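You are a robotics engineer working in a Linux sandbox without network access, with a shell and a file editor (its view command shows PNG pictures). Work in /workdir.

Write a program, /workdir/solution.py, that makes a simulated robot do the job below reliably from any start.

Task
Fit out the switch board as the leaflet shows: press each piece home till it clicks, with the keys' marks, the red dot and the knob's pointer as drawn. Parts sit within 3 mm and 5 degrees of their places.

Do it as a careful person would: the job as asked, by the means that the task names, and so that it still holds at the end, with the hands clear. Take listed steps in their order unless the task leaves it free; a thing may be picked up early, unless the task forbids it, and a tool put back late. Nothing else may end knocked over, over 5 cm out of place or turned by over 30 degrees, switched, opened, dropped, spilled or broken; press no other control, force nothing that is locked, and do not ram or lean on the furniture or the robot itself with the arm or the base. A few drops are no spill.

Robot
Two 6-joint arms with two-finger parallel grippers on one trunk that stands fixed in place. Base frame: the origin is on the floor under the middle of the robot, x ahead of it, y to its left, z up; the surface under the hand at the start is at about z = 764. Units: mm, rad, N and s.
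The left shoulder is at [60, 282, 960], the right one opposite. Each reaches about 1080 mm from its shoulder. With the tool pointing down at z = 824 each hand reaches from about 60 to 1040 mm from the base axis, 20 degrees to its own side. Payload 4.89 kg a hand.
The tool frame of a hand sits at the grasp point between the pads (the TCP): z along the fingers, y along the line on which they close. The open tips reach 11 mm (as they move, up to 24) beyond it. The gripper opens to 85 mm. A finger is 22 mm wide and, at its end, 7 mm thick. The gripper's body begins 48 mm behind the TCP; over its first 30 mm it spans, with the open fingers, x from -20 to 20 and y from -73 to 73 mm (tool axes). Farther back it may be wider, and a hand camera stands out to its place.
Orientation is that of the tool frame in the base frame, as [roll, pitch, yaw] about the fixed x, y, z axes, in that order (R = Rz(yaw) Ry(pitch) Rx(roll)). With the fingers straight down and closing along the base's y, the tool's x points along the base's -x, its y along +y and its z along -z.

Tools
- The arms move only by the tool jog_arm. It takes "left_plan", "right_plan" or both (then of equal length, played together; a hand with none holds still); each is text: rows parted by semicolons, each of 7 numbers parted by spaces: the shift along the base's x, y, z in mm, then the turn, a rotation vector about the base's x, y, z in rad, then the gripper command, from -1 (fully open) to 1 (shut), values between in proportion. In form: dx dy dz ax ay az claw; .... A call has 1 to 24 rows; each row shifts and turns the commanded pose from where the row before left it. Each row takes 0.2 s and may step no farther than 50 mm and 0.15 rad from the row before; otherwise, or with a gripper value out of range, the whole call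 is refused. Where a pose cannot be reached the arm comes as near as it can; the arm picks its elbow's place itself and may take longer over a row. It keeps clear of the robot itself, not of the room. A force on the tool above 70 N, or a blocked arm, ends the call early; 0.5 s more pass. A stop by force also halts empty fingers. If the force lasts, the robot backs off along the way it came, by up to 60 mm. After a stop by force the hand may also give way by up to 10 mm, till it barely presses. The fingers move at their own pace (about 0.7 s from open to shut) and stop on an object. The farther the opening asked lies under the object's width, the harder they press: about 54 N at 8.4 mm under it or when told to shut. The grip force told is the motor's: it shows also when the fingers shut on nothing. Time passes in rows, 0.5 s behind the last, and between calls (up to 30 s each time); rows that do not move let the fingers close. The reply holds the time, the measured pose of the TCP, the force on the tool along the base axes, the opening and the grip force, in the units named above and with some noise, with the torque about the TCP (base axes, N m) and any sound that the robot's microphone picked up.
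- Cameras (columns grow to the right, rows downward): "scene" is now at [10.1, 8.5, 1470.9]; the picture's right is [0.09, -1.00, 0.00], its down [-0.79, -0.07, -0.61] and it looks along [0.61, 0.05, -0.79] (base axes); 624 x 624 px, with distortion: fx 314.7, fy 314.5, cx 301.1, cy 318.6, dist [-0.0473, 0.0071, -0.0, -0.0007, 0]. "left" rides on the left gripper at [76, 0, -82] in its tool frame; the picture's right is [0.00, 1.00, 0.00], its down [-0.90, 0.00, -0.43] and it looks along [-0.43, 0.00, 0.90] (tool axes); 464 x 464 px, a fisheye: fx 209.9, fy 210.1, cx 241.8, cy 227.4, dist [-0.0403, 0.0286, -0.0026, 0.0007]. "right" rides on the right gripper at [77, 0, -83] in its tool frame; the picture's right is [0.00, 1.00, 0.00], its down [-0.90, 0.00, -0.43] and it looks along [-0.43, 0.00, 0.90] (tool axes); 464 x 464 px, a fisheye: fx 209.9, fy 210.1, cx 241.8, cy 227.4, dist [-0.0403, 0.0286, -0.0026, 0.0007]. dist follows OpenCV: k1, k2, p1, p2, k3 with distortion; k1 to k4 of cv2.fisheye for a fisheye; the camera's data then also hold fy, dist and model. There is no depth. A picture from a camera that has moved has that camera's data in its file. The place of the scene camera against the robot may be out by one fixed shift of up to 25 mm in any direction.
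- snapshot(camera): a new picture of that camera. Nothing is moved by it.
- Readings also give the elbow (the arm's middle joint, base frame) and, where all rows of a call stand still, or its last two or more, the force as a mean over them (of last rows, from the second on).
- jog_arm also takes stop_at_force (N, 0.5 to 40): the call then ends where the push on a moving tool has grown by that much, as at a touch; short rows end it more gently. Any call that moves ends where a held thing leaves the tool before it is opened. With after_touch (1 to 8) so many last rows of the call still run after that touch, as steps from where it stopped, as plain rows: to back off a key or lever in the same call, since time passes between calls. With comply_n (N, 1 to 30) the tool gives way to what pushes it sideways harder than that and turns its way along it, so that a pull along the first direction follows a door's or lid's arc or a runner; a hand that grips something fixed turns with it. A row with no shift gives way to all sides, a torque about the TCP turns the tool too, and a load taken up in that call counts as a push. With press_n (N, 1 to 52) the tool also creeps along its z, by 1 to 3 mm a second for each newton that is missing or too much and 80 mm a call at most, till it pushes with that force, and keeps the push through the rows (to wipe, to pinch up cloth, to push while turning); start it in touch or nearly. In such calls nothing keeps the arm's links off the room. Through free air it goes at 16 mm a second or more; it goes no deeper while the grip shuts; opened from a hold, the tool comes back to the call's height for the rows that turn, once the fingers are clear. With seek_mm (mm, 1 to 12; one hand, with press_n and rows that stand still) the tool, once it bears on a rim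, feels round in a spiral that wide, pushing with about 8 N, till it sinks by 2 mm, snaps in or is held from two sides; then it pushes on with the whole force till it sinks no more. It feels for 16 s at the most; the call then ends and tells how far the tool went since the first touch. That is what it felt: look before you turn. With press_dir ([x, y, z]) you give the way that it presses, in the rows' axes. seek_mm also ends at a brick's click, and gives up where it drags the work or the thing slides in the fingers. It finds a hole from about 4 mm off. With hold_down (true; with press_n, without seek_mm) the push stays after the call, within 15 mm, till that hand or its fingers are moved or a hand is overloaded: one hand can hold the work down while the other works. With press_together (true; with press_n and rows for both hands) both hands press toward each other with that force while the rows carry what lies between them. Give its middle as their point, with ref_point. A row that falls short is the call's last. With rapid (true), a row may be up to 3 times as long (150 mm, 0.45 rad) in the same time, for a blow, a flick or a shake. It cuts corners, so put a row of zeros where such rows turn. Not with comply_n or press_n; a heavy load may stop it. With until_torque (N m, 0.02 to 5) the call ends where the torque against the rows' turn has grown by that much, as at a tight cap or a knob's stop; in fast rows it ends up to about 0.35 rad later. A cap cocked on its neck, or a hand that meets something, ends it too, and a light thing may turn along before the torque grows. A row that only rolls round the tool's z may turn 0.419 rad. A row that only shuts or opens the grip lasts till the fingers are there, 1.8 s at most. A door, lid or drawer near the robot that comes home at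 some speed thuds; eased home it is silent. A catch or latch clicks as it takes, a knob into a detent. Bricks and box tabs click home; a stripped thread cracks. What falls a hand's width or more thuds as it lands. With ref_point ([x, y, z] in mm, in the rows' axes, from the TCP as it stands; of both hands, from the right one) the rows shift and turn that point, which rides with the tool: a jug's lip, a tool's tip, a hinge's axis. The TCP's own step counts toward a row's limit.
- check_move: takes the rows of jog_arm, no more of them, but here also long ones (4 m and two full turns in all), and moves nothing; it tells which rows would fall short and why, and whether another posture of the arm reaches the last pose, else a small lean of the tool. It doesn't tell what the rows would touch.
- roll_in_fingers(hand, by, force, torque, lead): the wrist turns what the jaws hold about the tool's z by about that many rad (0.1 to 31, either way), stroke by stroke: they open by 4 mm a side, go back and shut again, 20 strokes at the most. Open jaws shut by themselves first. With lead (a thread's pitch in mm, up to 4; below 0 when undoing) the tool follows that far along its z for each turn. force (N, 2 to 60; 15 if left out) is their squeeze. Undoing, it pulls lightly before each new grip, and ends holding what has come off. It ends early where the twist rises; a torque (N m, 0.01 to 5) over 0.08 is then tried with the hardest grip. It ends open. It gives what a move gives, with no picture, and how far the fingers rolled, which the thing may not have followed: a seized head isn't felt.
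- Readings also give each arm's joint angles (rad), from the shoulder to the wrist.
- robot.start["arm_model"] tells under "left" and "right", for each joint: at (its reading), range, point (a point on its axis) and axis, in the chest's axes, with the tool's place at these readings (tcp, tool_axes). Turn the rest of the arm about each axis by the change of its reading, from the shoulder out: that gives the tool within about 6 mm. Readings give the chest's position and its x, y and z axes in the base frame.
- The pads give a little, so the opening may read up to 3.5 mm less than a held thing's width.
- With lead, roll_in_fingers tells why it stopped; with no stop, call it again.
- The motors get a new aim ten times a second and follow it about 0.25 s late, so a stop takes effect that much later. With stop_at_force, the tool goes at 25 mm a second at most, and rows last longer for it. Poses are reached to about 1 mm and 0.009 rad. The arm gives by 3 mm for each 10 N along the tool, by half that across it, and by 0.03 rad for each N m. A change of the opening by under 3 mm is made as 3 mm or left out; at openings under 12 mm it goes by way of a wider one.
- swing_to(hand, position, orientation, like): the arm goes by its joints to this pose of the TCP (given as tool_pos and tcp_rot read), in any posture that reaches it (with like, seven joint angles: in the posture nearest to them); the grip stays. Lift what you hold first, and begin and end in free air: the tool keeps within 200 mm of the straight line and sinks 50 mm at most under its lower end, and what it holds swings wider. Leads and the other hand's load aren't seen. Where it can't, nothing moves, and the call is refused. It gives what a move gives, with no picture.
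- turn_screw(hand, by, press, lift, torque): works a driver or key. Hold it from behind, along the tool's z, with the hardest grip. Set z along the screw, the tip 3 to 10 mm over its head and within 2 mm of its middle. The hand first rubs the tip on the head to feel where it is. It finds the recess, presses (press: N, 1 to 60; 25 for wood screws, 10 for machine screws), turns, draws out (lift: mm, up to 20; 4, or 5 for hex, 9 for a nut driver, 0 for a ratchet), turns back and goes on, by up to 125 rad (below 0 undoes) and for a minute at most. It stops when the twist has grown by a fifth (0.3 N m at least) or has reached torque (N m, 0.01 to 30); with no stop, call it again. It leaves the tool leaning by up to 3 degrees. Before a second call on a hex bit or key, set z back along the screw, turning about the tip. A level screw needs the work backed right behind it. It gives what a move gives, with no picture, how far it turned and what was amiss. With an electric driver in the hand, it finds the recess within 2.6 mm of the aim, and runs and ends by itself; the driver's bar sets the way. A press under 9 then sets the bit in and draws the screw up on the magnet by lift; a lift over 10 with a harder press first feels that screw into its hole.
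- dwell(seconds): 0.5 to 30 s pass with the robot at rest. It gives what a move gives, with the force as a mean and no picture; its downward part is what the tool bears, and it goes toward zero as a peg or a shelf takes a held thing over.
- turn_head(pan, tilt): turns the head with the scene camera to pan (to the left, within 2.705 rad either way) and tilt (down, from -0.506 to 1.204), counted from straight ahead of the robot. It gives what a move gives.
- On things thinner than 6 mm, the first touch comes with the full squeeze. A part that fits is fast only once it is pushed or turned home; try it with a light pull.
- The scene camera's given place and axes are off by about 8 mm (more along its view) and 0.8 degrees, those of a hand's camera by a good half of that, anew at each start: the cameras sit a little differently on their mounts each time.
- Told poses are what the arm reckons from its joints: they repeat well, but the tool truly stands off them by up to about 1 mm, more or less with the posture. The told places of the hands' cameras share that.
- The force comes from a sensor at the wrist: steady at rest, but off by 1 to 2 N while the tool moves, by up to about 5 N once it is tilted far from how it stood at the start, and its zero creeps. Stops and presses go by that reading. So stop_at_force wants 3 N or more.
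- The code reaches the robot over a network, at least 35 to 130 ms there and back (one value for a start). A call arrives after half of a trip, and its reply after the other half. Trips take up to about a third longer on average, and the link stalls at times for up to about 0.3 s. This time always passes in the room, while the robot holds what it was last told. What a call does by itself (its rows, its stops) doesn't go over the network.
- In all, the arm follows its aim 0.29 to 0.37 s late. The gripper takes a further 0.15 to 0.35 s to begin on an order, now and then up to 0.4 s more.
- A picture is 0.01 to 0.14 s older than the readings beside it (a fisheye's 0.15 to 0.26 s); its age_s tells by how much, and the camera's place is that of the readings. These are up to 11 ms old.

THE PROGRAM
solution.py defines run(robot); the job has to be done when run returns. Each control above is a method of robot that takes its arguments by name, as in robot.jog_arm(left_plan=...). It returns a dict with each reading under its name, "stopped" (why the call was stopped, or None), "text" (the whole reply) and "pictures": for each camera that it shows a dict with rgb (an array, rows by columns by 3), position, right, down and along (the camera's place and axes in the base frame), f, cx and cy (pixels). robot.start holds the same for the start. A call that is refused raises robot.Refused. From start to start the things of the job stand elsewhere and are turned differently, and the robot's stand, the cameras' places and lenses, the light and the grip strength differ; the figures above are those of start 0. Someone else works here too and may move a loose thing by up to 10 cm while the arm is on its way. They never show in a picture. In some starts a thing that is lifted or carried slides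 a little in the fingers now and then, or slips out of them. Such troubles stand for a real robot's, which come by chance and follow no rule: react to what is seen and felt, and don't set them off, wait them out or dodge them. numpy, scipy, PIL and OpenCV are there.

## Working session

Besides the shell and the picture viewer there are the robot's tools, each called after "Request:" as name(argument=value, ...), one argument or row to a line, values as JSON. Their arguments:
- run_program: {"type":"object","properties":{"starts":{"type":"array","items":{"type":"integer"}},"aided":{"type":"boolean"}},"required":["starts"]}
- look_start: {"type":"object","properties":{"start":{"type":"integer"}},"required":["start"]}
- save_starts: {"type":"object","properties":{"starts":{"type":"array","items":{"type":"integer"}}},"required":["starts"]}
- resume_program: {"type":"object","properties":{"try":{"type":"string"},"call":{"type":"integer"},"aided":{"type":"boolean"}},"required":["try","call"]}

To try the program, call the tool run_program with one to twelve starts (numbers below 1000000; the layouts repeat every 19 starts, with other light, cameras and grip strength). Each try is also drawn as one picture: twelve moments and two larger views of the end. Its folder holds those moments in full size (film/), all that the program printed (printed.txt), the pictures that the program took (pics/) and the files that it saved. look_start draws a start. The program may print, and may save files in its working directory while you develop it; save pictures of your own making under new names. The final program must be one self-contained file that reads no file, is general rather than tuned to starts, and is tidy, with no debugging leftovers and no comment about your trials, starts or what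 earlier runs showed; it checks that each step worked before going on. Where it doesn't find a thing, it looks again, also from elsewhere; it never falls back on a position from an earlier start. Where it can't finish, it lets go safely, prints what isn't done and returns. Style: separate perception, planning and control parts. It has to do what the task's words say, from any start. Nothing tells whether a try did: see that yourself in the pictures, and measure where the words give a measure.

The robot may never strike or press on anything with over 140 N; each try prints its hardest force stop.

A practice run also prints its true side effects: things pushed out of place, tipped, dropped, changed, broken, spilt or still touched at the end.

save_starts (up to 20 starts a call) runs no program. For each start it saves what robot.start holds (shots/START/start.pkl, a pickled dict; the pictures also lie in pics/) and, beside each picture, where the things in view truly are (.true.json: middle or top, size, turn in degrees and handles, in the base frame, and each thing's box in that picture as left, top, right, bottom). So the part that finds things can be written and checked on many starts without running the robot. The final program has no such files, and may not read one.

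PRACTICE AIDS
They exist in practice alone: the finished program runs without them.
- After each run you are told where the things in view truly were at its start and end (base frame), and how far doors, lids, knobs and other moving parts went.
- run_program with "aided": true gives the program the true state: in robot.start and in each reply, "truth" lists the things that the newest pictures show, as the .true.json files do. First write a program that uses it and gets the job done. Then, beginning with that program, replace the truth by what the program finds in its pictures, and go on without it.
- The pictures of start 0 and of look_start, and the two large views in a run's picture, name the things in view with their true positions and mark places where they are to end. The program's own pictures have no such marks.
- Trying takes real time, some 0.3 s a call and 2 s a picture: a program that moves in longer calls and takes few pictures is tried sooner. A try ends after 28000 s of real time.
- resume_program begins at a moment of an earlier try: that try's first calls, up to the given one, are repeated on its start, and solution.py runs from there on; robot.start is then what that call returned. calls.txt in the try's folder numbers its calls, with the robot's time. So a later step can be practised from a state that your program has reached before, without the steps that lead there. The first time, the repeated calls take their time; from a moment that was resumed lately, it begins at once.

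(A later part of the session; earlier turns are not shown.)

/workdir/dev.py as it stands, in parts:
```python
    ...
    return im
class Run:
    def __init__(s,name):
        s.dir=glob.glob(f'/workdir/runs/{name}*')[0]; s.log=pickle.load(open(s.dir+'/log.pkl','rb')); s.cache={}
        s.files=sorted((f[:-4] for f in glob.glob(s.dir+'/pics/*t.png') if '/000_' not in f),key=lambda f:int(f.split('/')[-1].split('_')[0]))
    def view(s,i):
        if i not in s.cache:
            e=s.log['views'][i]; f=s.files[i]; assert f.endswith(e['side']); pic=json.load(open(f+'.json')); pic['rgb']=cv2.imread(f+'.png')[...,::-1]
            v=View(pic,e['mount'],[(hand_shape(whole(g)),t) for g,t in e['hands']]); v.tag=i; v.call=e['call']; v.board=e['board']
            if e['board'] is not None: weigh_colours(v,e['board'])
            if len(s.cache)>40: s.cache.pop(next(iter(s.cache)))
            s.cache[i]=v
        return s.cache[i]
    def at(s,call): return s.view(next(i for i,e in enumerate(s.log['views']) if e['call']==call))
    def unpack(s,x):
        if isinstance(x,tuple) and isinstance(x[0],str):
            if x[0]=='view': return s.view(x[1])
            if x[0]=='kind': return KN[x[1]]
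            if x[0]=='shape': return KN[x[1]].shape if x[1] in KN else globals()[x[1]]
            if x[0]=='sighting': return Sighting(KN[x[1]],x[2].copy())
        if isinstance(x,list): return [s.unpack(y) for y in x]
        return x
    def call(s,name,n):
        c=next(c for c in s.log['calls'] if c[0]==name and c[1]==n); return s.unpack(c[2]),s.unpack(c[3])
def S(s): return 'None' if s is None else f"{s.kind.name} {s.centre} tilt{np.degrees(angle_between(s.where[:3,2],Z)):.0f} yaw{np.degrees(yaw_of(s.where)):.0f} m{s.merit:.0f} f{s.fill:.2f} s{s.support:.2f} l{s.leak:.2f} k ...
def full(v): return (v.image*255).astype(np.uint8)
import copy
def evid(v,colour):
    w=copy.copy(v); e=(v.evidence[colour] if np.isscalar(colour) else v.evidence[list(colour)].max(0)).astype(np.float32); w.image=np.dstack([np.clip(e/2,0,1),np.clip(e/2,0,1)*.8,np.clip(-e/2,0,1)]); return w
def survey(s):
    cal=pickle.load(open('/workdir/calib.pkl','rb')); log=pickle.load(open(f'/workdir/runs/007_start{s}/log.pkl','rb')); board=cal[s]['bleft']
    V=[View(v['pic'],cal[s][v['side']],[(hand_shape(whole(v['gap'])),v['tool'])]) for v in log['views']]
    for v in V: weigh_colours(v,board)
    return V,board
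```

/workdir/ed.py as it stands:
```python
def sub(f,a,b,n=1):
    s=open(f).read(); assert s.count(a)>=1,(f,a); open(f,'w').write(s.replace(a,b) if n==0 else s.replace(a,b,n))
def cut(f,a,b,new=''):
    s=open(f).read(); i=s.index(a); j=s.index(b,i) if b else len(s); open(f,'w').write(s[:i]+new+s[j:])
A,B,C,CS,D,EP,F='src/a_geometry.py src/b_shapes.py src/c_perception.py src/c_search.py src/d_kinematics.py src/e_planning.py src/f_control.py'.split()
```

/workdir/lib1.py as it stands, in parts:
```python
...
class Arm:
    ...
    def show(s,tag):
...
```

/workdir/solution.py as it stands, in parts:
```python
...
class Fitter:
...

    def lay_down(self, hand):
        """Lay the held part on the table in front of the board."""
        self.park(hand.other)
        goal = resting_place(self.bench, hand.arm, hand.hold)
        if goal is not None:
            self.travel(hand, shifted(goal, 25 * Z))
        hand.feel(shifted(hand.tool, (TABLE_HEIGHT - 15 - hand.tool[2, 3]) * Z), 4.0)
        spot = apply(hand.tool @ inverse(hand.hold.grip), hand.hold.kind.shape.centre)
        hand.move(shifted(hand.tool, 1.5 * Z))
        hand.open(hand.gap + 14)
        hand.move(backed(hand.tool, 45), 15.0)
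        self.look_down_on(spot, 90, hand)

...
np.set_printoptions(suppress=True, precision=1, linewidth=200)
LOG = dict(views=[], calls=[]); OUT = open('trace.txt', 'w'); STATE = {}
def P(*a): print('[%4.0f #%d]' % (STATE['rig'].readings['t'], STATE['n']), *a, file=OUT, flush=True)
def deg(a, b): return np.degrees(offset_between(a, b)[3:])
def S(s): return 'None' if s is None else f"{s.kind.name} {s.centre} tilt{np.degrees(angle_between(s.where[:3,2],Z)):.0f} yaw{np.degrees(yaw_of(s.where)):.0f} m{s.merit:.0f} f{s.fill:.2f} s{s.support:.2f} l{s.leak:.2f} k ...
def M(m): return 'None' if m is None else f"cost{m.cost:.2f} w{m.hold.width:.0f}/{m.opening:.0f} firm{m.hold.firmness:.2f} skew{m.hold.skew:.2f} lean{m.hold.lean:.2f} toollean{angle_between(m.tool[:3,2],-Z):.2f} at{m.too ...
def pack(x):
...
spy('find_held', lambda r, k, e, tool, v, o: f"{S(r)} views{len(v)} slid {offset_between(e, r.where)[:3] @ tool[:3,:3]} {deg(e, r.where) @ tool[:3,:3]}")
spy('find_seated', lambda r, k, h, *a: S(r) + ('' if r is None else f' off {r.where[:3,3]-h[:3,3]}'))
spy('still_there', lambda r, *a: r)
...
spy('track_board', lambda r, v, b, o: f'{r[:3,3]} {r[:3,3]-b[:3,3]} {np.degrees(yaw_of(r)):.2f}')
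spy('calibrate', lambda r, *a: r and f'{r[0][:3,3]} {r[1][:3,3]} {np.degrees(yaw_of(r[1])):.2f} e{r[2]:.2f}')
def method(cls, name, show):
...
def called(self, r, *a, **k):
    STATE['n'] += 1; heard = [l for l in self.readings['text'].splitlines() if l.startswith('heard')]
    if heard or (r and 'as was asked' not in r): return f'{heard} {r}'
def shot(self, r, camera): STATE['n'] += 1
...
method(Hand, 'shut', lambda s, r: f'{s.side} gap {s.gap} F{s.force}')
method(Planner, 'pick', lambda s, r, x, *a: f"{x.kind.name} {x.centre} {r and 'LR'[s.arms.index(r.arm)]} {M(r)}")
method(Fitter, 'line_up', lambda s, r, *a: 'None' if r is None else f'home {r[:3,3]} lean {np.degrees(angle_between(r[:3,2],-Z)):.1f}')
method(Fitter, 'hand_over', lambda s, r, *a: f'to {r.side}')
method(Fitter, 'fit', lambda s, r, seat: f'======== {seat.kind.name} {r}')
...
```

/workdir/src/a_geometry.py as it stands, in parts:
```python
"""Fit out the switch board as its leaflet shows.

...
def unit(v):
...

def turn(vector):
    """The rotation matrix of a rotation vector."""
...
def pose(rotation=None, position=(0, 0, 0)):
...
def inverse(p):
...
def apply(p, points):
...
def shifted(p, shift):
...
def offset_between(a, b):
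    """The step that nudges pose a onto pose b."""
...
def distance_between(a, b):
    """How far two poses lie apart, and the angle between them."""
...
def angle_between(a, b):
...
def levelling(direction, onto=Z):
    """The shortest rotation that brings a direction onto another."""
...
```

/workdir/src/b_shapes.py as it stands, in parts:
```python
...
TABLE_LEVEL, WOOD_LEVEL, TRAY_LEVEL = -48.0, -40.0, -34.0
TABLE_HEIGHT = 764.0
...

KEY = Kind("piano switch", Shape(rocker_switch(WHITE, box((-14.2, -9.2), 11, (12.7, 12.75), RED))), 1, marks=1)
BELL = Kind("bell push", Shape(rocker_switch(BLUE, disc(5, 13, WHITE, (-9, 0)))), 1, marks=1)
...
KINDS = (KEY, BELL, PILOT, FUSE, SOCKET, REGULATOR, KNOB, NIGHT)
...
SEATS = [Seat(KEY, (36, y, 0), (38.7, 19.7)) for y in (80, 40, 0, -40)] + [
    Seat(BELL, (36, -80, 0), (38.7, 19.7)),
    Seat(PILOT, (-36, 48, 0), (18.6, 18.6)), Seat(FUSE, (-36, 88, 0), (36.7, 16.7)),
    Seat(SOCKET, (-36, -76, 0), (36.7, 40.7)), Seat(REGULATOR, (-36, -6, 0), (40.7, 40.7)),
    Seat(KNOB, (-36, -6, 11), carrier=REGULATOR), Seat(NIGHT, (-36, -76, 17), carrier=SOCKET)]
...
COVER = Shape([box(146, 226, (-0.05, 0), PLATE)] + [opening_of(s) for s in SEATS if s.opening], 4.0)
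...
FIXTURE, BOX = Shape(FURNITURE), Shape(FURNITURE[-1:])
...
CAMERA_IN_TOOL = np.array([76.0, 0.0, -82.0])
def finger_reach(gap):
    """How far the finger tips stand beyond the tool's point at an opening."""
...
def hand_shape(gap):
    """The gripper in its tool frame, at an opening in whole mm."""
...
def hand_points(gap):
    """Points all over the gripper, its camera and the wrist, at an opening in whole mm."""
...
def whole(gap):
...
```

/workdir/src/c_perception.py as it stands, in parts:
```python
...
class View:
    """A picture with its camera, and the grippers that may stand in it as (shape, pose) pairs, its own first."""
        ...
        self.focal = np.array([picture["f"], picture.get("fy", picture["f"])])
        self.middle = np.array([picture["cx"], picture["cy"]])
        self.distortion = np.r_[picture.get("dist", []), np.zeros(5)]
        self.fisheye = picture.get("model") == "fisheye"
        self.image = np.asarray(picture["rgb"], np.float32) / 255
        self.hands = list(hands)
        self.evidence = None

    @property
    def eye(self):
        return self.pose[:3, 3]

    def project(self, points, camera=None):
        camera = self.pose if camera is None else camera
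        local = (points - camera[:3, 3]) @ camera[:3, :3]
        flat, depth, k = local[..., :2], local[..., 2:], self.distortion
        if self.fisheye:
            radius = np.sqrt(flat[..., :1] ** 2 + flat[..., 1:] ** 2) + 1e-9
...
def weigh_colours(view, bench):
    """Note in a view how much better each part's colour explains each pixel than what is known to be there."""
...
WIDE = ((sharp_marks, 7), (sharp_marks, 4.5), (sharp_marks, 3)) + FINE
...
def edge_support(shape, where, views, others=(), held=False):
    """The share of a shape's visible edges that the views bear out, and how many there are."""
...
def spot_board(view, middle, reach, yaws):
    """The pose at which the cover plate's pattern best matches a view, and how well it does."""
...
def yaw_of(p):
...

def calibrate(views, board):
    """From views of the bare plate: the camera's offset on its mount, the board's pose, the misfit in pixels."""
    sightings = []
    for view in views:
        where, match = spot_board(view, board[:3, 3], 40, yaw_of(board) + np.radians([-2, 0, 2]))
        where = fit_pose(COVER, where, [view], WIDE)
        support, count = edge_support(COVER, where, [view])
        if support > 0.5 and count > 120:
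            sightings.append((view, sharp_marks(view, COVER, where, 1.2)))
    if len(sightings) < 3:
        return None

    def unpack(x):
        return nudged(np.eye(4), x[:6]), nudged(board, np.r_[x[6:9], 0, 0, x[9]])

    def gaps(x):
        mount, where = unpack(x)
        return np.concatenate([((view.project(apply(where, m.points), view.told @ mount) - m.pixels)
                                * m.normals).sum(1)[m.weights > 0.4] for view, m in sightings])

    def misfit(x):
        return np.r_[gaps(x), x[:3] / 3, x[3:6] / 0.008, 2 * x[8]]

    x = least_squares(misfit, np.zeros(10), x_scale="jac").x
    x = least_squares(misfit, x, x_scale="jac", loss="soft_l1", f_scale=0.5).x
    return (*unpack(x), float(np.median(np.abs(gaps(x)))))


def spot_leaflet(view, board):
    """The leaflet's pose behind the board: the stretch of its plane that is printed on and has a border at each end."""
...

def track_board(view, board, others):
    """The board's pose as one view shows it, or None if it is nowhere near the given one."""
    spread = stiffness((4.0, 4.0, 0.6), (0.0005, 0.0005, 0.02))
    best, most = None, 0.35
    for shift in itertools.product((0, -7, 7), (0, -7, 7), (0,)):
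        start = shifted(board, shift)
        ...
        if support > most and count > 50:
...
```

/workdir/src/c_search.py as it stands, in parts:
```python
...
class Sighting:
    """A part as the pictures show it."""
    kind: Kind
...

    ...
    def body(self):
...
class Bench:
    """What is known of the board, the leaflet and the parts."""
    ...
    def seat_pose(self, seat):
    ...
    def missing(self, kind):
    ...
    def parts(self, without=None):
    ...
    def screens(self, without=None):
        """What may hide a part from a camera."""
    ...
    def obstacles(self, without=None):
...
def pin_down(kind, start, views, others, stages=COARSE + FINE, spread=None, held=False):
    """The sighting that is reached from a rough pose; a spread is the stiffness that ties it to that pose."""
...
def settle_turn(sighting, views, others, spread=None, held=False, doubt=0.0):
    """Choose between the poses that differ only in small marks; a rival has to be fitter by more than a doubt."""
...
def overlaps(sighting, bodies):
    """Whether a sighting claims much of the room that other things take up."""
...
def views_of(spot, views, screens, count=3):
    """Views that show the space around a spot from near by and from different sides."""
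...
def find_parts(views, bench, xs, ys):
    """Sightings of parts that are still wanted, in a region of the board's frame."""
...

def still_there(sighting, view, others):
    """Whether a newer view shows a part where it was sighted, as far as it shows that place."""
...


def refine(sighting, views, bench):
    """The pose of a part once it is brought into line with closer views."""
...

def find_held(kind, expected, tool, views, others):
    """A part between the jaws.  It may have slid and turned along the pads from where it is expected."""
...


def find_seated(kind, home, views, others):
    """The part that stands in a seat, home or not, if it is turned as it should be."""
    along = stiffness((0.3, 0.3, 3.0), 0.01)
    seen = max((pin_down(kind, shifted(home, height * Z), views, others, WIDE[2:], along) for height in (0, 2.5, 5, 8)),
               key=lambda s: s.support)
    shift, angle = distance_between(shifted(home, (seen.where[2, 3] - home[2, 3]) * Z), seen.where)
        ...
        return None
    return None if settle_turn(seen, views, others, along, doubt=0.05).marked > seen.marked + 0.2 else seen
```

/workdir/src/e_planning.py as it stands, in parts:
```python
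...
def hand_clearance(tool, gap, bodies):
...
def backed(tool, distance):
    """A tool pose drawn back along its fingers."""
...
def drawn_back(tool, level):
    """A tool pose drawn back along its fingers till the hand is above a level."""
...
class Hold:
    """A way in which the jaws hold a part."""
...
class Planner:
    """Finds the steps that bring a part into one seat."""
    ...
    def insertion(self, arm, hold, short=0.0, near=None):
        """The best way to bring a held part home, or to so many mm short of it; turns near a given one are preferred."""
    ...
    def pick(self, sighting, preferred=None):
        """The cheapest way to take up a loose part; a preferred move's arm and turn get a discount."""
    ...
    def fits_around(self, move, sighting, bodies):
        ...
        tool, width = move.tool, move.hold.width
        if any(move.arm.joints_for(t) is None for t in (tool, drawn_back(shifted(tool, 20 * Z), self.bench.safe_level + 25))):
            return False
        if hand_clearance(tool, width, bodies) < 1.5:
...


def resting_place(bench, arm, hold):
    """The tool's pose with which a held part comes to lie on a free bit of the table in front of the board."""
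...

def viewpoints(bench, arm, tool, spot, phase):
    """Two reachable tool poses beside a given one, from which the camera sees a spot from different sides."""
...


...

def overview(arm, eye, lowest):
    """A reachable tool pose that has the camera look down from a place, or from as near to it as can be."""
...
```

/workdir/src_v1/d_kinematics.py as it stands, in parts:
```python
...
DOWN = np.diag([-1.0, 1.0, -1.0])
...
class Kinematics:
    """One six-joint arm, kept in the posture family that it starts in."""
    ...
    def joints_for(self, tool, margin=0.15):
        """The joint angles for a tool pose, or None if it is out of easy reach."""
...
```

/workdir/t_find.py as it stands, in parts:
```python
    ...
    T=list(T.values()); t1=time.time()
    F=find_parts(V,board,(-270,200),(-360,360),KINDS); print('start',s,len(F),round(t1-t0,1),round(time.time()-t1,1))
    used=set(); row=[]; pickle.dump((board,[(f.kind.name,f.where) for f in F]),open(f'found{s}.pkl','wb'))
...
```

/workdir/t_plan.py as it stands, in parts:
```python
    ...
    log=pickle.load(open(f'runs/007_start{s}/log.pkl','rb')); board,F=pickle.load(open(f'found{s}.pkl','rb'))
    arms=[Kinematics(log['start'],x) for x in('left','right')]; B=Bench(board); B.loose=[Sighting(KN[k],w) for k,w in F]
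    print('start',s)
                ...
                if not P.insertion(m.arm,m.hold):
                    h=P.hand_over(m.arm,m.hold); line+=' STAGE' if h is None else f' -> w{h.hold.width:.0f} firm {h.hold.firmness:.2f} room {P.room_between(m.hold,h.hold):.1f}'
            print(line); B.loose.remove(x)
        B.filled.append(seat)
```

```bash
cd /workdir && python3 - <<'E'
from ed import *
sub(CS,'def find_seated(kind, home, views, others):','def find_seated(kind, home, views, others, held=False):')
sub(CS,'''    seen = max((pin_down(kind, shifted(home, height * Z), views, others, WIDE[2:], along) for height in (0, 2.5, 5, 8)),
               key=lambda s: s.support)''','''    seen = max((pin_down(kind, shifted(home, height * Z), views, others, WIDE[2:], along, held)
                for height in (0, 2.5, 5, 8)), key=lambda s: s.support)''')
sub(CS,'settle_turn(seen, views, others, along, doubt=0.05)','settle_turn(seen, views, others, along, held, 0.05)')
cut(EP,'def overview(arm',None,'''def overview(bench, arm, place):
    """A tool pose that has the camera look down from a place in the board's frame, or from as near as can be."""
    eye = apply(bench.board, place)
    for back, lean in itertools.product((0, 35, 70, 105, 140), (0, 0.15, 0.3, 0.45)):
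        rotation = turn(-lean * Y) @ DOWN
        tool = pose(rotation, eye - (back + 60 * lean) * X - rotation @ CAMERA_IN_TOOL)
        tool = drawn_back(tool, bench.safe_level + 10)
        if arm.joints_for(tool) is not None and hand_clearance(tool, 85, bench.obstacles()) > 10:
            return tool
    return None
''')
sub(EP,'''    @property
    def lean(self):''','''    def closed(self, grip, width):
        """The hold that comes about when the jaws shut at a pose: they square the part and centre it."""
        closing, centre = grip[:3, 1], self.kind.shape.centre
        square = unit(closing * (1, 1, 0)) if self.kind.round else max((X, -X, Y, -Y), key=lambda axis: axis @ closing)
        rotation = levelling(closing, square)
        place = centre + rotation @ (grip[:3, 3] - centre)
        return Hold(self.kind, pose(rotation @ grip[:3, :3], place - square * (square @ place)), width, self.firmness)

    @property
    def lean(self):''')
sub(EP,'''        if any(move.arm.joints_for(t) is None for t in (tool, drawn_back(shifted(tool, 20 * Z), self.bench.safe_level + 25))):
''','''        lifted = drawn_back(shifted(tool, 20 * Z), self.bench.safe_level + 25)
        if move.arm.joints_for(tool) is None or move.arm.joints_for(lifted) is None:
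''')
E
cat > src/f_control.py <<'E'


# =============================================================================
# Control
# =============================================================================

STILL = np.zeros(6)


class Setback(Exception):
    """A step did not come off; a spot tells where things may have changed by that."""

    def __init__(self, reason, spot=None):
        super().__init__(reason)
        self.spot = spot


class Rig:
    """The robot with its newest readings."""

    def __init__(self, robot):
        self.robot, self.readings = robot, robot.start
        self.clicks = 0
        self.hands = [Hand(self, "left"), Hand(self, "right")]

    def call(self, control, **arguments):
        try:
            self.readings = getattr(self.robot, control)(**arguments)
        except self.robot.Refused as refusal:
            raise Setback(f"a move was refused: {refusal}") from None
        heard = [line for line in self.readings["text"].splitlines() if line.startswith("heard")]
        self.clicks += any("snap" in line or "click" in line for line in heard)
        return self.readings["stopped"]

    def picture(self, camera):
        return self.robot.snapshot(camera=camera)["pictures"][camera]


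class Hand:
    """One arm with its gripper and its camera."""

    def __init__(self, rig, side):
        self.rig, self.side = rig, side
        self.sign = 1 if side == "left" else -1
        self.arm = Kinematics(rig.robot.start, side)
        self.claw = -1.0
        self.mount = None      # how the camera truly sits against its told place
        self.hold = None

    @property
    def other(self):
        return self.rig.hands[self.side == "left"]

    @property
    def tool(self):
        readings = self.rig.readings
        return pose(Rotation.from_euler("xyz", readings[f"{self.side}_tcp_rot"]).as_matrix(),
                    readings[f"{self.side}_tool_pos"])

    @property
    def gap(self):
        return self.rig.readings[f"{self.side}_finger_gap"]

    @property
    def load(self):
        """The held part's shape and pose."""
        return self.hold.kind.shape, self.tool @ inverse(self.hold.grip)

    def play(self, steps, **options):
        plan = "; ".join(" ".join(f"{value:.5f}" for value in (*step, self.claw)) for step in steps)
        return self.rig.call("jog_arm", **{f"{self.side}_plan": plan}, **options)

    def jog(self, steps, **options):
        """Play rows of shifts and turns; tells why they were stopped, if they were."""
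        for first in range(0, len(steps), 24):
            stopped = self.play(steps[first:first + 24], **options)
            if self.hold is not None and stopped and not options:
                self.play([STILL] * 3)
            if self.hold is not None and self.gap < 8:
                self.hold = None
                raise Setback("the part slipped out of the fingers", self.tool[:3, 3])
            if stopped:
                return stopped
        return None

    def follow(self, path, pace=48.0, **options):
        """Go through some poses in rows that are as long as the pace allows."""
        steps, last, limit = [], path[0], np.array([pace, 0.145])
        for here, ahead in zip(path[1:], path[2:] + [None]):
            if ahead is None or np.any(distance_between(last, ahead) > limit):
                count = int(np.max(distance_between(last, here) / limit)) + 1
                steps += [offset_between(last, here) / count] * count
                last = here
        return self.jog(steps + [STILL] * 2, **options)

    def move(self, goal, pace=48.0, level=None):
        """Go straight to a pose through free air, on the way no lower than a level."""
        for _ in range(3):
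            path = self.arm.path(self.tool, goal)
            if level is not None:
                path[1:-1] = [self.raised(tool, level - 3) for tool in path[1:-1]]
            stopped = self.follow(path, pace)
            shift, angle = distance_between(self.tool, goal)
            if shift < 3 and angle < 0.03:
                return
            if stopped and "force" in stopped:
                break
        raise Setback(f"the {self.side} hand did not get where it was sent")

    def feel(self, goal, force=5.0):
        """Go slowly toward a pose; tells whether a touch ended that."""
        return bool(self.follow(self.arm.path(self.tool, goal), 4.0, stop_at_force=force))

    def raised(self, tool, level):
        """A pose moved up till the hand and its load are above a level."""
        points = hand_points(whole(self.gap))
        if self.hold is not None:
            points = np.vstack([points, apply(inverse(self.hold.grip), self.hold.kind.shape.corners)])
        return shifted(tool, max(level - tool[2, 3] - (points @ tool[2, :3]).min(), 0) * Z)

    def travel(self, goal, level):
        """Go up to a level, across, and down to a pose."""
        start, end = self.raised(self.tool, level), self.raised(goal, level)
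        if start[2, 3] > self.tool[2, 3] + 4:
            self.move(start, 30.0)
        if end[2, 3] > goal[2, 3] + 4:
            self.move(end, level=level)
            self.move(goal, 20.0)
        else:
            self.move(goal, level=level)

    def park(self, level):
        """Go out of the way, by the joints if there is no straight way."""
        home = pose(DOWN, (430, 440 * self.sign, 1000))
        if distance_between(self.tool, home)[0] > 10:
            try:
                self.travel(home, level)
            except Setback:
                self.rig.call("swing_to", hand=self.side, position=home[:3, 3].tolist(), orientation=[np.pi, 0, np.pi],
                              like=list(self.rig.robot.start[f"{self.side}_joint angles"]))

    def open(self, gap=85.0):
        self.hold, claw = None, float(np.clip(1 - gap / 42.6, -1, 1))
        if claw != self.claw:
            self.claw = claw
            self.jog([STILL])

    def shut(self):
        if self.claw < 1:
            self.claw = 1.0
            self.jog([STILL])

    def press(self, force, **options):
        """Push straight down with a force."""
        return self.jog([STILL] * 5, press_n=force, press_dir=[0, 0, -1], **options)

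    def look(self):
        return View(self.rig.picture(self.side), self.mount,
                    [(hand_shape(whole(hand.gap)), hand.tool) for hand in (self, self.other)])


class Scout:
    """Moves the cameras about and keeps what is known of the bench up to date."""

    FIRST_LOOKS = ((70, 60), (70, 170), (70, 280), (-170, 280), (-170, 170), (-170, 60))
    SECOND_LOOKS = ((50, 80), (120, 170), (50, 280), (-100, 170), (-220, 280), (-220, 80))
    WIDE_LOOKS = ((110, 40), (110, 200), (190, 300), (110, 380), (-60, 380), (-60, 220), (-260, 380), (-260, 210),
                  (-260, 50))

    def __init__(self, rig):
        self.rig, self.hands = rig, rig.hands
        self.bench = None
        self.phase = 0.0       # turns the ring of viewpoints, so that no second look repeats the first

    @property
    def level(self):
        return TABLE_HEIGHT + 130 if self.bench is None else self.bench.safe_level

    def nearest_hand(self, spot):
        return self.hands[int(spot[1] < 0)]

    def look(self, hand):
        view = hand.look()
        weigh_colours(view, self.bench)
        return view

    def views_from(self, hand, tools):
        """Pictures taken with open fingers at those tool poses that there are."""
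        hand.other.park(self.level)
        hand.open()
        views = []
        for tool in tools:
            if tool is not None:
                hand.travel(tool, self.level)
                views.append(self.look(hand))
        return views

    def overviews(self, hand, places, height=185):
        return self.views_from(hand, [overview(self.bench, hand.arm, (x, y, height)) for x, y in places])

    # ----- the board

    def sight_bench(self):
        """Find the board and the leaflet roughly with the scene camera, turning the head if need be."""
        for aim in (None, (0.0, 0.9), (0.4, 0.8), (-0.4, 0.8)):
            if aim is not None:
                self.rig.call("turn_head", pan=aim[0], tilt=aim[1])
            view = View(self.rig.picture("scene"))
            board, match = spot_board(view, (700, 0, TABLE_HEIGHT - TABLE_LEVEL), 300, np.radians(np.arange(-30, 31, 2)))
            if match > 0.45:
                return Bench(board, spot_leaflet(view, board))
        raise Setback("the switch board is not to be seen")

    def calibrate(self, hand):
        """Look at the bare plate from several sides to learn how the camera sits; gives the board's pose."""
        board, views = self.bench.board, []
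        for view in self.overviews(hand, [(-50, 0)], 240):
            board = spot_board(view, board[:3, 3], 90, yaw_of(board) + np.radians(np.arange(-6, 7, 2)))[0]
        for distance in (175, 200, 160):
            tools = [hand.raised(tool, self.level + 5) for tool in calibration_poses(board, distance, hand.sign)]
            views += self.views_from(hand, [tool for tool in tools if hand.arm.joints_for(tool) is not None])
            result = calibrate(views, board)
            if result is not None and result[2] < 0.4:
                hand.mount = result[0]
                return result[1]
        raise Setback(f"the {hand.side} camera does not make out the cover plate")

    def prepare(self):
        """Find the board, set up both hand cameras and take stock of the parts."""
        for hand in self.hands:
            hand.park(self.level)
        self.bench = bench = self.sight_bench()
        behind, views = inverse(bench.board) @ bench.leaflet, []
        for hand in self.hands:
            bench.board = self.calibrate(hand)
            bench.leaflet = bench.board @ behind
            views += self.overviews(hand, np.multiply(self.FIRST_LOOKS, (1, hand.sign)))
        self.take_stock(views, (-270, 220), (-350, 350))

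    def find_board_again(self):
        bench = self.bench
        for hand in self.hands:
            for view in self.overviews(hand, [(-40, 0)], 200):
                board = track_board(view, bench.board, bench.parts())
                if board is None:
                    yaws = yaw_of(bench.board) + np.radians(np.arange(-30, 31, 2))
                    board = track_board(view, spot_board(view, bench.board[:3, 3], 130, yaws)[0], [])
                if board is not None:
                    bench.board = board
                    return
        raise Setback("the switch board is not to be found")

    # ----- the loose parts

    def take_stock(self, views, xs, ys):
        """Replace what is known of the loose parts in a region of the board's frame by what views show."""
        bench = self.bench
        found = find_parts(views, bench, xs, ys)
        for old in bench.loose:
            x, y, _ = apply(inverse(bench.board), old.centre)
            inside = xs[0] + 15 < x < xs[1] - 15 and ys[0] + 15 < y < ys[1] - 15
            looked_at = inside and len(views_of(old.centre, views, bench.screens(old))) > 1
            if not looked_at and not overlaps(old, [s.body for s in found]):
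                found.append(old)
        bench.loose = found

    def take_stock_near(self, views, spot, reach):
        x, y, _ = apply(inverse(self.bench.board), spot)
        self.take_stock(views, (x - reach, x + reach), (y - reach, y + reach))

    def look_closely(self, hand, tool, spot):
        """Take stock next to a spot from two sides of a tool pose; gives the views."""
        views = self.views_from(hand, viewpoints(self.bench, hand.arm, tool, spot, self.phase))
        self.take_stock_near(views, spot, 75)
        return views

    def look_around(self, spot):
        """Take stock of the surroundings of a spot."""
        corners = [apply(inverse(self.bench.board), spot) + 85 * turn((self.phase + (k + 0.5) * np.pi / 2) * Z) @ X
                   for k in range(4)]
        self.take_stock_near(self.overviews(self.nearest_hand(spot), [c[:2] for c in corners], 165), spot, 150)

    def search(self, wide):
        """Look the table over again."""
        places = np.add(self.WIDE_LOOKS if wide else self.SECOND_LOOKS, 25 * turn(3 * self.phase * Z)[0, :2])
        views = [view for hand in self.hands for view in self.overviews(hand, places * (1, hand.sign))]
        self.take_stock(views, (-420, 340) if wide else (-340, 260), (-480, 480) if wide else (-400, 400))

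    # ----- a part at its seat

    def post_lookout(self, hand, body, tools):
        """Bring the other hand's camera to where it sees a part under this hand from the side."""
        other = hand.other
        tool = lookout(self.bench, other.arm, body, tools, hand.gap)
        if tool is None or distance_between(other.tool, tool)[0] > 15:
            other.park(self.level)
            if tool is not None:
                other.shut()
                other.travel(tool, self.level)

    def inspect(self, hand, body):
        """Views of a part over the plate from both hands; the plate brings the two cameras into line."""
        bench, (own, side) = self.bench, (hand.look(), hand.other.look())
        board = track_board(own, bench.board, bench.parts() + [body])
        if board is None:
            raise Setback("the switch board has moved")
        bench.board, from_side = board, track_board(side, board, bench.parts() + [body])
        if from_side is not None:
            side.pose = board @ inverse(from_side) @ side.pose
        for view in (own, side):
            weigh_colours(view, bench)
        return [own, side]

    def height_in_seat(self, hand, seat):
        """How far above home a part stands in a seat under a hand; None if it is not there as it should be."""
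        views = self.inspect(hand, (seat.kind.shape, self.bench.seat_pose(seat)))
        home = self.bench.seat_pose(seat)
        seen = find_seated(seat.kind, home, views, self.bench.screens(), hand.hold is not None)
        return None if seen is None else seen.where[2, 3] - home[2, 3]

    def look_at_seat(self, seat):
        """Bring both cameras to a seat; gives the hand that is above it."""
        home = self.bench.seat_pose(seat)
        hand = self.nearest_hand(home[:3, 3])
        hand.other.park(self.level)
        hand.open()
        hand.travel(hand.raised(pose(DOWN, home[:3, 3]), self.level + 10), self.level)
        self.post_lookout(hand, (seat.kind.shape, home), [hand.tool])
        return hand


class Fitter:
    """Fills one seat: fetches a part, turns it upright and presses it home."""

    ATTEMPTS = 8
    PRESSES = (24, 33, 42, 52)

    def __init__(self, scout, seat):
        self.scout, self.rig, self.bench = scout, scout.rig, scout.bench
        self.seat, self.kind = seat, seat.kind
        self.clicks = self.rig.clicks      # the count before this part was brought to its seat
        self.spurned = []                  # tool poses at which a pick has failed
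        self.doubted = []                  # places from which the part seemed to have gone
        self.planner = None

    @property
    def clicked(self):
        return self.rig.clicks > self.clicks

    @property
    def home(self):
        return self.bench.seat_pose(self.seat)

    def hand_of(self, arm):
        return next(hand for hand in self.rig.hands if hand.arm is arm)

    def travel(self, hand, goal):
        hand.travel(goal, self.bench.safe_level)

    def park(self, hand):
        hand.park(self.bench.safe_level)

    # ----- taking a part up

    def candidates(self):
        """The likeliest sightings of this kind of part, as many as are missing."""
        sightings = sorted((s for s in self.bench.loose if s.kind is self.kind), key=lambda s: -s.fitness)
        return sightings[:self.bench.missing(self.kind)]

    def choose(self):
        """The part that is the easiest to take, or one that lies on the plate, and the way to take it."""
        for wide in (False, True):
            if not self.candidates():
                self.scout.search(wide)
        if not self.candidates():
            raise Setback("it is not to be seen")
        plans = [(s, self.planner.pick(s)) for s in self.candidates()]
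        if all(move is None for _, move in plans):
            raise Setback("there is no room to grip it", plans[0][0].centre)
        return min(((s, move) for s, move in plans if move is not None),
                   key=lambda plan: plan[1].cost - 10 * (plan[0].centre[2] > self.bench.board[2, 3] - 2))

    def take_up(self):
        """Pick up a part; gives the hand that holds it."""
        bench, (sighting, move) = self.bench, self.choose()
        spot = sighting.centre
        views = self.scout.look_closely(self.hand_of(move.arm), drawn_back(move.tool, bench.safe_level), spot)
        near = [s for s in bench.loose if s.kind is self.kind and np.linalg.norm(s.centre - spot) < 60]
        if not near:
            raise Setback("it is not where it was", spot)
        sighting = min(near, key=lambda s: np.linalg.norm(s.centre - spot))
        for _ in range(3):
            move = self.planner.pick(sighting, move)
            if move is None:
                raise Setback("there is no room to grip it")
            hand = self.hand_of(move.arm)
            self.park(hand.other)
            self.travel(hand, drawn_back(move.tool, bench.safe_level))
            hand.open(move.opening)
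            hand.move(backed(move.tool, 45), 20.0)
            views.append(self.scout.look(hand))
            if not still_there(sighting, views[-1], bench.screens(sighting)) and \
                    all(np.linalg.norm(sighting.centre - place) > 2.5 for place in self.doubted):
                self.doubted.append(sighting.centre)
                raise Setback("it has moved", sighting.centre)
            before, sighting.where = sighting.where, refine(sighting, views[-3:], bench)
            shift, angle = distance_between(before, sighting.where)
            if shift < 2.5 and angle < 0.1:
                break
        self.spurned.append(sighting.where @ move.hold.grip)
        self.grip(hand, sighting.where, move.hold)
        bench.loose.remove(sighting)
        hand.move(shifted(hand.tool, 20 * Z), 8.0)
        hand.move(drawn_back(hand.tool, bench.safe_level + 25), 25.0)
        return hand

    def grip(self, hand, where, hold):
        """Close on a part from just behind the hold, and check by the opening that the jaws have it."""
        goal, opening = where @ hold.grip, hand.gap
        hand.move(backed(goal, 32), 12.0)
        touched = hand.feel(goal) and distance_between(hand.tool, goal)[0] > 3
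        if not touched:
            hand.shut()
            if -4.5 - 25 * hold.skew < hand.gap - hold.width < 3 + 15 * hold.skew:
                hand.hold = hold.closed(inverse(where) @ hand.tool, hand.gap)
                return
            hand.open(max(opening, hand.gap + 6))
        hand.move(backed(goal, 60), 15.0)
        raise Setback("a finger met something on the way" if touched else "the jaws did not close on it as planned")

    def check_hold(self, hand, views):
        """Learn from views how the part now sits between the jaws."""
        seen = find_held(self.kind, hand.load[1], hand.tool, views, self.bench.screens())
        if seen.support < 0.3:
            raise Setback("it is not to be made out between the jaws")
        hand.hold = Hold(self.kind, inverse(seen.where) @ hand.tool, hand.gap, hand.hold.firmness)

    # ----- turning it upright

    def hand_over(self, giver):
        """Pass the part to the other hand; gives that hand."""
        taker, move = giver.other, self.planner.hand_over(giver.arm, giver.hold)
        for _ in range(3):
            if move is None:
                raise Setback("the other hand cannot take it")
            self.park(taker)
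            taker.open(move.opening)
            self.travel(giver, move.giver_tool)
            self.travel(taker, backed(move.tool, 60))
            self.check_hold(giver, [self.scout.look(giver), self.scout.look(taker)])
            move, where = self.planner.hand_over(giver.arm, giver.hold, preferred=move), giver.load[1]
            if move is not None and distance_between(where @ move.hold.grip, taker.tool)[1] < 0.45:
                taker.open(move.opening)
                self.grip(taker, where, move.hold)
                giver.open(giver.gap + 12)
                giver.move(backed(giver.tool, 60), 15.0)
                return taker
        raise Setback("it does not stay put in the fingers")

    def lay_down(self, hand):
        """Lay the held part on the table in front of the board; gives the place."""
        self.park(hand.other)
        goal = resting_place(self.bench, hand.arm, hand.hold)
        if goal is not None:
            self.travel(hand, shifted(goal, 30 * Z))
        hand.feel(shifted(hand.tool, (TABLE_HEIGHT - 15 - hand.tool[2, 3]) * Z), 4.0)
        spot = apply(hand.load[1], self.kind.shape.centre)
        hand.move(shifted(hand.tool, 1.5 * Z))
        hand.open(hand.gap + 14)
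        hand.move(backed(hand.tool, 50), 15.0)
        return spot

    # ----- fitting it

    def line_up(self, hand):
        """Hold the part above its seat and see how it sits; gives the tool's pose with the part home, if there is one."""
        move = self.planner.insertion(hand.arm, hand.hold, 6.0, hand.tool)
        for _ in range(4):
            if move is None:
                break
            planned, hover = move.tool, hand.raised(move.tool, self.bench.safe_level)
            shift, angle = distance_between(hand.tool, hover)
            if shift > 20 or angle > 0.15:
                self.park(hand.other)
            self.travel(hand, hover)
            self.scout.post_lookout(hand, hand.load, [hover, planned])
            self.check_hold(hand, self.scout.inspect(hand, hand.load))
            move = self.planner.insertion(hand.arm, hand.hold, 6.0, hand.tool)
            if move is not None and np.all(distance_between(move.tool, planned) < np.array([6, 0.1])):
                return move.tool
        return None

    def enter(self, hand, goal, seek):
        """Lower the held part into its seat, perhaps feeling round for the opening; tells whether it went in."""
        def sunk():
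            return self.clicked or hand.tool[2, 3] - goal[2, 3] < self.kind.depth / 2

        hand.move(shifted(goal, (self.kind.depth + 6) * Z), 10.0)
        hand.feel(goal, 4.0)
        if not sunk():
            hand.press(self.PRESSES[0], comply_n=3)
        if not sunk() and seek:
            hand.press(2)
            hand.press(self.PRESSES[0], seek_mm=4)
        return sunk()

    def press_home(self, hand, clicks):
        """Press harder and harder till there is one click more than a given count."""
        for force in self.PRESSES:
            if self.rig.clicks == clicks:
                hand.press(force, comply_n=6)

    def insert(self, hand):
        """Put the held part into its seat and let go of it; tells whether the hold suited that."""
        for seek in (False, False, True):
            goal = self.line_up(hand)
            if goal is None:
                return False
            self.clicks = self.rig.clicks
            entered = self.enter(hand, goal, seek)
            if entered:
                self.press_home(hand, self.clicks)
            hand.press(2)
            if self.clicked or entered and self.scout.height_in_seat(hand, self.seat) is not None:
                hand.open(hand.gap + 7)
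                hand.move(hand.raised(hand.tool, self.bench.safe_level + 10), 15.0)
                hand.open()
                return True
            hand.move(hand.raised(hand.tool, self.bench.safe_level), 8.0)
        raise Setback("it does not go into its seat")

    def push_in(self, hand, height):
        """Press a part that stands in its seat with the shut finger tips."""
        top = apply(self.home, (0, 0, height + self.kind.shape.corners[:, 2].max()))
        tools = [pose(turn(yaw * Z) @ DOWN, top + finger_reach(0) * Z) for yaw in (0, np.pi / 2, -np.pi / 2)]
        tool = next((tool for tool in tools if hand.arm.joints_for(shifted(tool, 40 * Z)) is not None), None)
        if tool is None:
            raise Setback("its seat is out of reach")
        self.park(hand.other)
        hand.move(hand.raised(hand.tool, self.bench.safe_level + 15))
        hand.shut()
        self.travel(hand, shifted(tool, 10 * Z))
        clicks = self.rig.clicks
        hand.feel(shifted(tool, -20 * Z), 4.0)
        self.press_home(hand, clicks)
        hand.press(2)
        hand.move(hand.raised(hand.tool, self.bench.safe_level), 15.0)

    def make_sure(self, hand):
        """See whether the part stands in its seat, and push it home if it stands proud or has not clicked."""
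        for pushes in range(3):
            height = self.scout.height_in_seat(hand, self.seat)
            if height is None:
                return False
            if height < 1.2 and (self.clicked or pushes) or height < 2.5 and self.clicked and pushes:
                return True
            self.push_in(hand, height)
            hand = self.scout.look_at_seat(self.seat)
        raise Setback("it does not click home", self.home[:3, 3])

    def attempt(self):
        self.planner = Planner(self.bench, [hand.arm for hand in self.rig.hands], self.seat, self.spurned)
        hand = self.take_up()
        for _ in range(4):
            if self.insert(hand):
                if not self.make_sure(hand):
                    raise Setback("it did not stay in its seat", self.home[:3, 3])
                return
            hand = self.hand_over(hand)
        raise Setback("it cannot be turned upright")

    def free_hands(self):
        """Park the empty hands and lay down what is held; gives the places where parts were laid."""
        for hand in self.rig.hands:
            if hand.hold is None:
                self.park(hand)
        return [self.lay_down(hand) for hand in self.rig.hands if hand.hold is not None]

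    def recover(self, spot):
        """Take stock after a setback; tells whether the part has turned out to be in its seat."""
        self.scout.phase += 0.4
        spots = self.free_hands() + ([] if spot is None else [spot])
        self.scout.find_board_again()
        if spot is not None and np.linalg.norm((spot - self.home[:3, 3])[:2]) < 30:
            if self.make_sure(self.scout.look_at_seat(self.seat)):
                return True
        for place in spots:
            self.scout.look_around(place)
        return False

    def fill(self):
        """Fill the seat, with fresh attempts after setbacks; gives the last setback if all fail."""
        setback = None
        for _ in range(self.ATTEMPTS):
            try:
                if setback is None or not self.recover(setback.spot):
                    self.attempt()
                self.bench.filled.append(self.seat)
                return None
            except Setback as trouble:
                setback = trouble
        self.free_hands()
        return setback


def fit_out(scout, troubles):
    """Go through the leaflet's steps, then once more through those that are left; notes what stood in the way."""
    for seat in SEATS + SEATS:
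        if seat.carrier is not None and scout.bench.missing(seat.carrier):
            troubles[seat] = f"the {seat.carrier.name} is not in"
        elif seat not in scout.bench.filled:
            troubles[seat] = Fitter(scout, seat).fill()


def run(robot):
    scout, troubles = Scout(Rig(robot)), {}
    try:
        scout.prepare()
        fit_out(scout, troubles)
        for hand in scout.hands:
            hand.park(scout.level)
    except Setback as setback:
        troubles = {seat: troubles.get(seat, setback) for seat in SEATS}
    for seat, trouble in troubles.items():
        if trouble is not None:
            print(f"Not done: the {seat.kind.name} at {seat.position[:2]} on the plate, as {trouble}.")
E
python3 - <<'E'
from ed import *
sub(EP,'def viewpoints(','''def calibration_poses(board, distance, sign):
    """Tool poses from which the camera sees the plate at a distance, turned and leaning in several ways."""
    turns = [turn(lean) @ turn(yaw * Z) @ DOWN for yaw, lean in (
        (0, 0 * Y), (1.3, -0.15 * Y), (-1.3, -0.15 * Y), (0, -0.55 * Y), (0, -0.55 * sign * X))]
    return [pose(t, board[:3, 3] - t @ (distance * unit((-0.15, 0, 1)) + CAMERA_IN_TOOL)) for t in turns]


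def viewpoints(''')
E
cat > hooks.py <<'E'


# ---- development hooks (not part of the final file) ----
import pickle, time, traceback
np.set_printoptions(suppress=True, precision=1, linewidth=200)
LOG = dict(views=[], calls=[]); OUT = open('trace.txt', 'w'); STATE = dict(truth=[], n=0)
def P(*a): print('[%4.0f #%d]' % (STATE['rig'].readings['t'], STATE['n']), *a, file=OUT, flush=True)
def deg(a, b): return np.degrees(offset_between(a, b)[3:])
def TR(kind, where):
    c = apply(where, kind.shape.centre); T = [t for t in STATE['truth'] if t['name'] == kind.name and 'centre' in t]
    if not T: return ''
    t = min(T, key=lambda t: np.linalg.norm(t['centre'] - c)); d = c - t['centre']; tilt = np.degrees(angle_between(where[:3, 2], Z)) - t['tilt']
    yaw = (np.degrees(yaw_of(where)) - 90 - t['yaw'] + 180) % 360 - 180
    if kind.symmetry != 1: yaw = (yaw + 90) % 180 - 90 if kind.symmetry else 0
    if t['tilt'] > 20: yaw = 0
    return f" ERR{d} t{tilt:.0f} y{yaw:.0f}" + (' !!!' if np.linalg.norm(d) > 3 or abs(tilt) > 5 or abs(yaw) > 5 else '')
def S(s): return 'None' if s is None else f"{s.kind.name} {s.centre} tilt{np.degrees(angle_between(s.where[:3,2],Z)):.0f} yaw{np.degrees(yaw_of(s.where)):.0f} m{s.merit:.0f} f{s.fill:.2f} s{s.support:.2f} l{s.leak:.2f} k{s.marked:.2f}" + TR(s.kind, s.where)
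def M(m): return 'None' if m is None else f"cost{m.cost:.2f} w{m.hold.width:.0f}/{m.opening:.0f} firm{m.hold.firmness:.2f} skew{m.hold.skew:.2f} lean{m.hold.lean:.2f} toollean{angle_between(m.tool[:3,2],-Z):.2f} at{m.tool[:3,3]}"
def pack(x):
    if isinstance(x, View): LOG['views'][x.tag]['pose'] = x.pose.copy(); return ('view', x.tag)
    if isinstance(x, Kind): return ('kind', x.name)
    if isinstance(x, Shape): return ('shape', next((k.name for k in KINDS if k.shape is x), 'FIXTURE' if x is FIXTURE else 'BOX'))
    if isinstance(x, Sighting): return ('sighting', x.kind.name, x.where.copy())
    if isinstance(x, Bench): return ('bench', x.board.copy(), x.leaflet.copy(), pack(x.loose), [SEATS.index(s) for s in x.filled])
    if isinstance(x, (list, tuple)): return [pack(y) for y in x]
    return x
def spy(name, show):
    f = globals()[name]
    def g(*a):
        args = pack(a); t = time.process_time(); r = f(*a); LOG['calls'].append((name, STATE['n'], args, pack(r), STATE['truth']))
        line = show(r, *a)
        if line: P(name, line, '(%.1fs)' % (time.process_time() - t))
        return r
    globals()[name] = g
spy('find_parts', lambda r, *a: ':' + ''.join('\n        ' + S(s) for s in r))
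spy('find_held', lambda r, k, e, tool, v, o: f"{S(r)} slid {(r.centre - apply(e, k.shape.centre)) @ tool[:3,:3]} {deg(e, r.where) @ tool[:3,:3]}")
spy('find_seated', lambda r, k, h, *a: S(r) + ('' if r is None else f' off {r.where[:3,3]-h[:3,3]}'))
spy('still_there', lambda r, *a: '' if r else 'False')
spy('refine', lambda r, s, *a: f'{r[:3,3]-s.where[:3,3]} {deg(s.where, r)}' + TR(s.kind, r))
spy('track_board', lambda r, v, b, o: 'None' if r is None else f'{r[:3,3]-b[:3,3]} {np.degrees(yaw_of(r)):.2f} s%.2f n%d' % edge_support(COVER, r, [v], o))
spy('calibrate', lambda r, *a: r and f'{r[0][:3,3]} {r[1][:3,3]} {np.degrees(yaw_of(r[1])):.2f} e{r[2]:.2f}')
_lookout = lookout
def lookout(bench, arm, body, tools, gap):
    r = _lookout(bench, arm, body, tools, gap); P('lookout', None if r is None else apply(r, CAMERA_IN_TOOL) - body[1][:3, 3]); return r
def method(cls, name, show):
    f = getattr(cls, name)
    def g(self, *a, **k):
        t = time.process_time(); r = f(self, *a, **k); line = show(self, r, *a, **k)
        if line: P(name, line, '(%.1fs)' % (time.process_time() - t))
        return r
    setattr(cls, name, g)
def called(self, r, *a, **k):
    STATE['n'] += 1; heard = [l for l in self.readings['text'].splitlines() if l.startswith('heard')]
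    if heard or (r and 'as was asked' not in r): return f'{heard} {r}'
def _picture(self, camera):
    reply = self.robot.snapshot(camera=camera); STATE['n'] += 1; now = self.readings['t']
    new = [t for t in reply.get('truth', []) if t['name'] in [k.name for k in KINDS] + ['switch board'] and 'centre' in t]
    new = [{k: t[k] for k in ('name', 'centre', 'tilt', 'yaw')} for t in new]
    STATE['truth'] = new + [t for t in STATE['truth'] if t['name'] not in [n['name'] for n in new] or t['name'] == 'piano switch' and all(np.linalg.norm(np.subtract(t['centre'], n['centre'])) > 20 for n in new)][:14]
    return reply['pictures'][camera]
Rig.picture = _picture
def looked(self, r):
    r.tag = len(LOG['views']); LOG['views'].append(dict(call=STATE['n'], side=self.side, mount=self.mount, hands=[(h.gap, h.tool) for h in (self, self.other)], bench=pack(STATE['scout'].bench)))
def FO(s): return np.array(s.rig.readings[f'{s.side}_contact_force'])
method(Rig, 'call', called); method(Hand, 'look', looked)
method(Hand, 'feel', lambda s, r, goal, *a: f'{s.side} touch={r} off {s.tool[:3,3]-goal[:3,3]} F{FO(s)}')
method(Hand, 'press', lambda s, r, f, **k: f'{f} {k} {s.tool[:3,3]} F{FO(s)} gap{s.gap}')
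method(Hand, 'shut', lambda s, r: s.gap > 5 and f'{s.side} gap {s.gap} F{FO(s)}')
method(Planner, 'pick', lambda s, r, x, *a: f"{x.kind.name} {x.centre} {r and 'LR'[s.arms.index(r.arm)]} {M(r)}")
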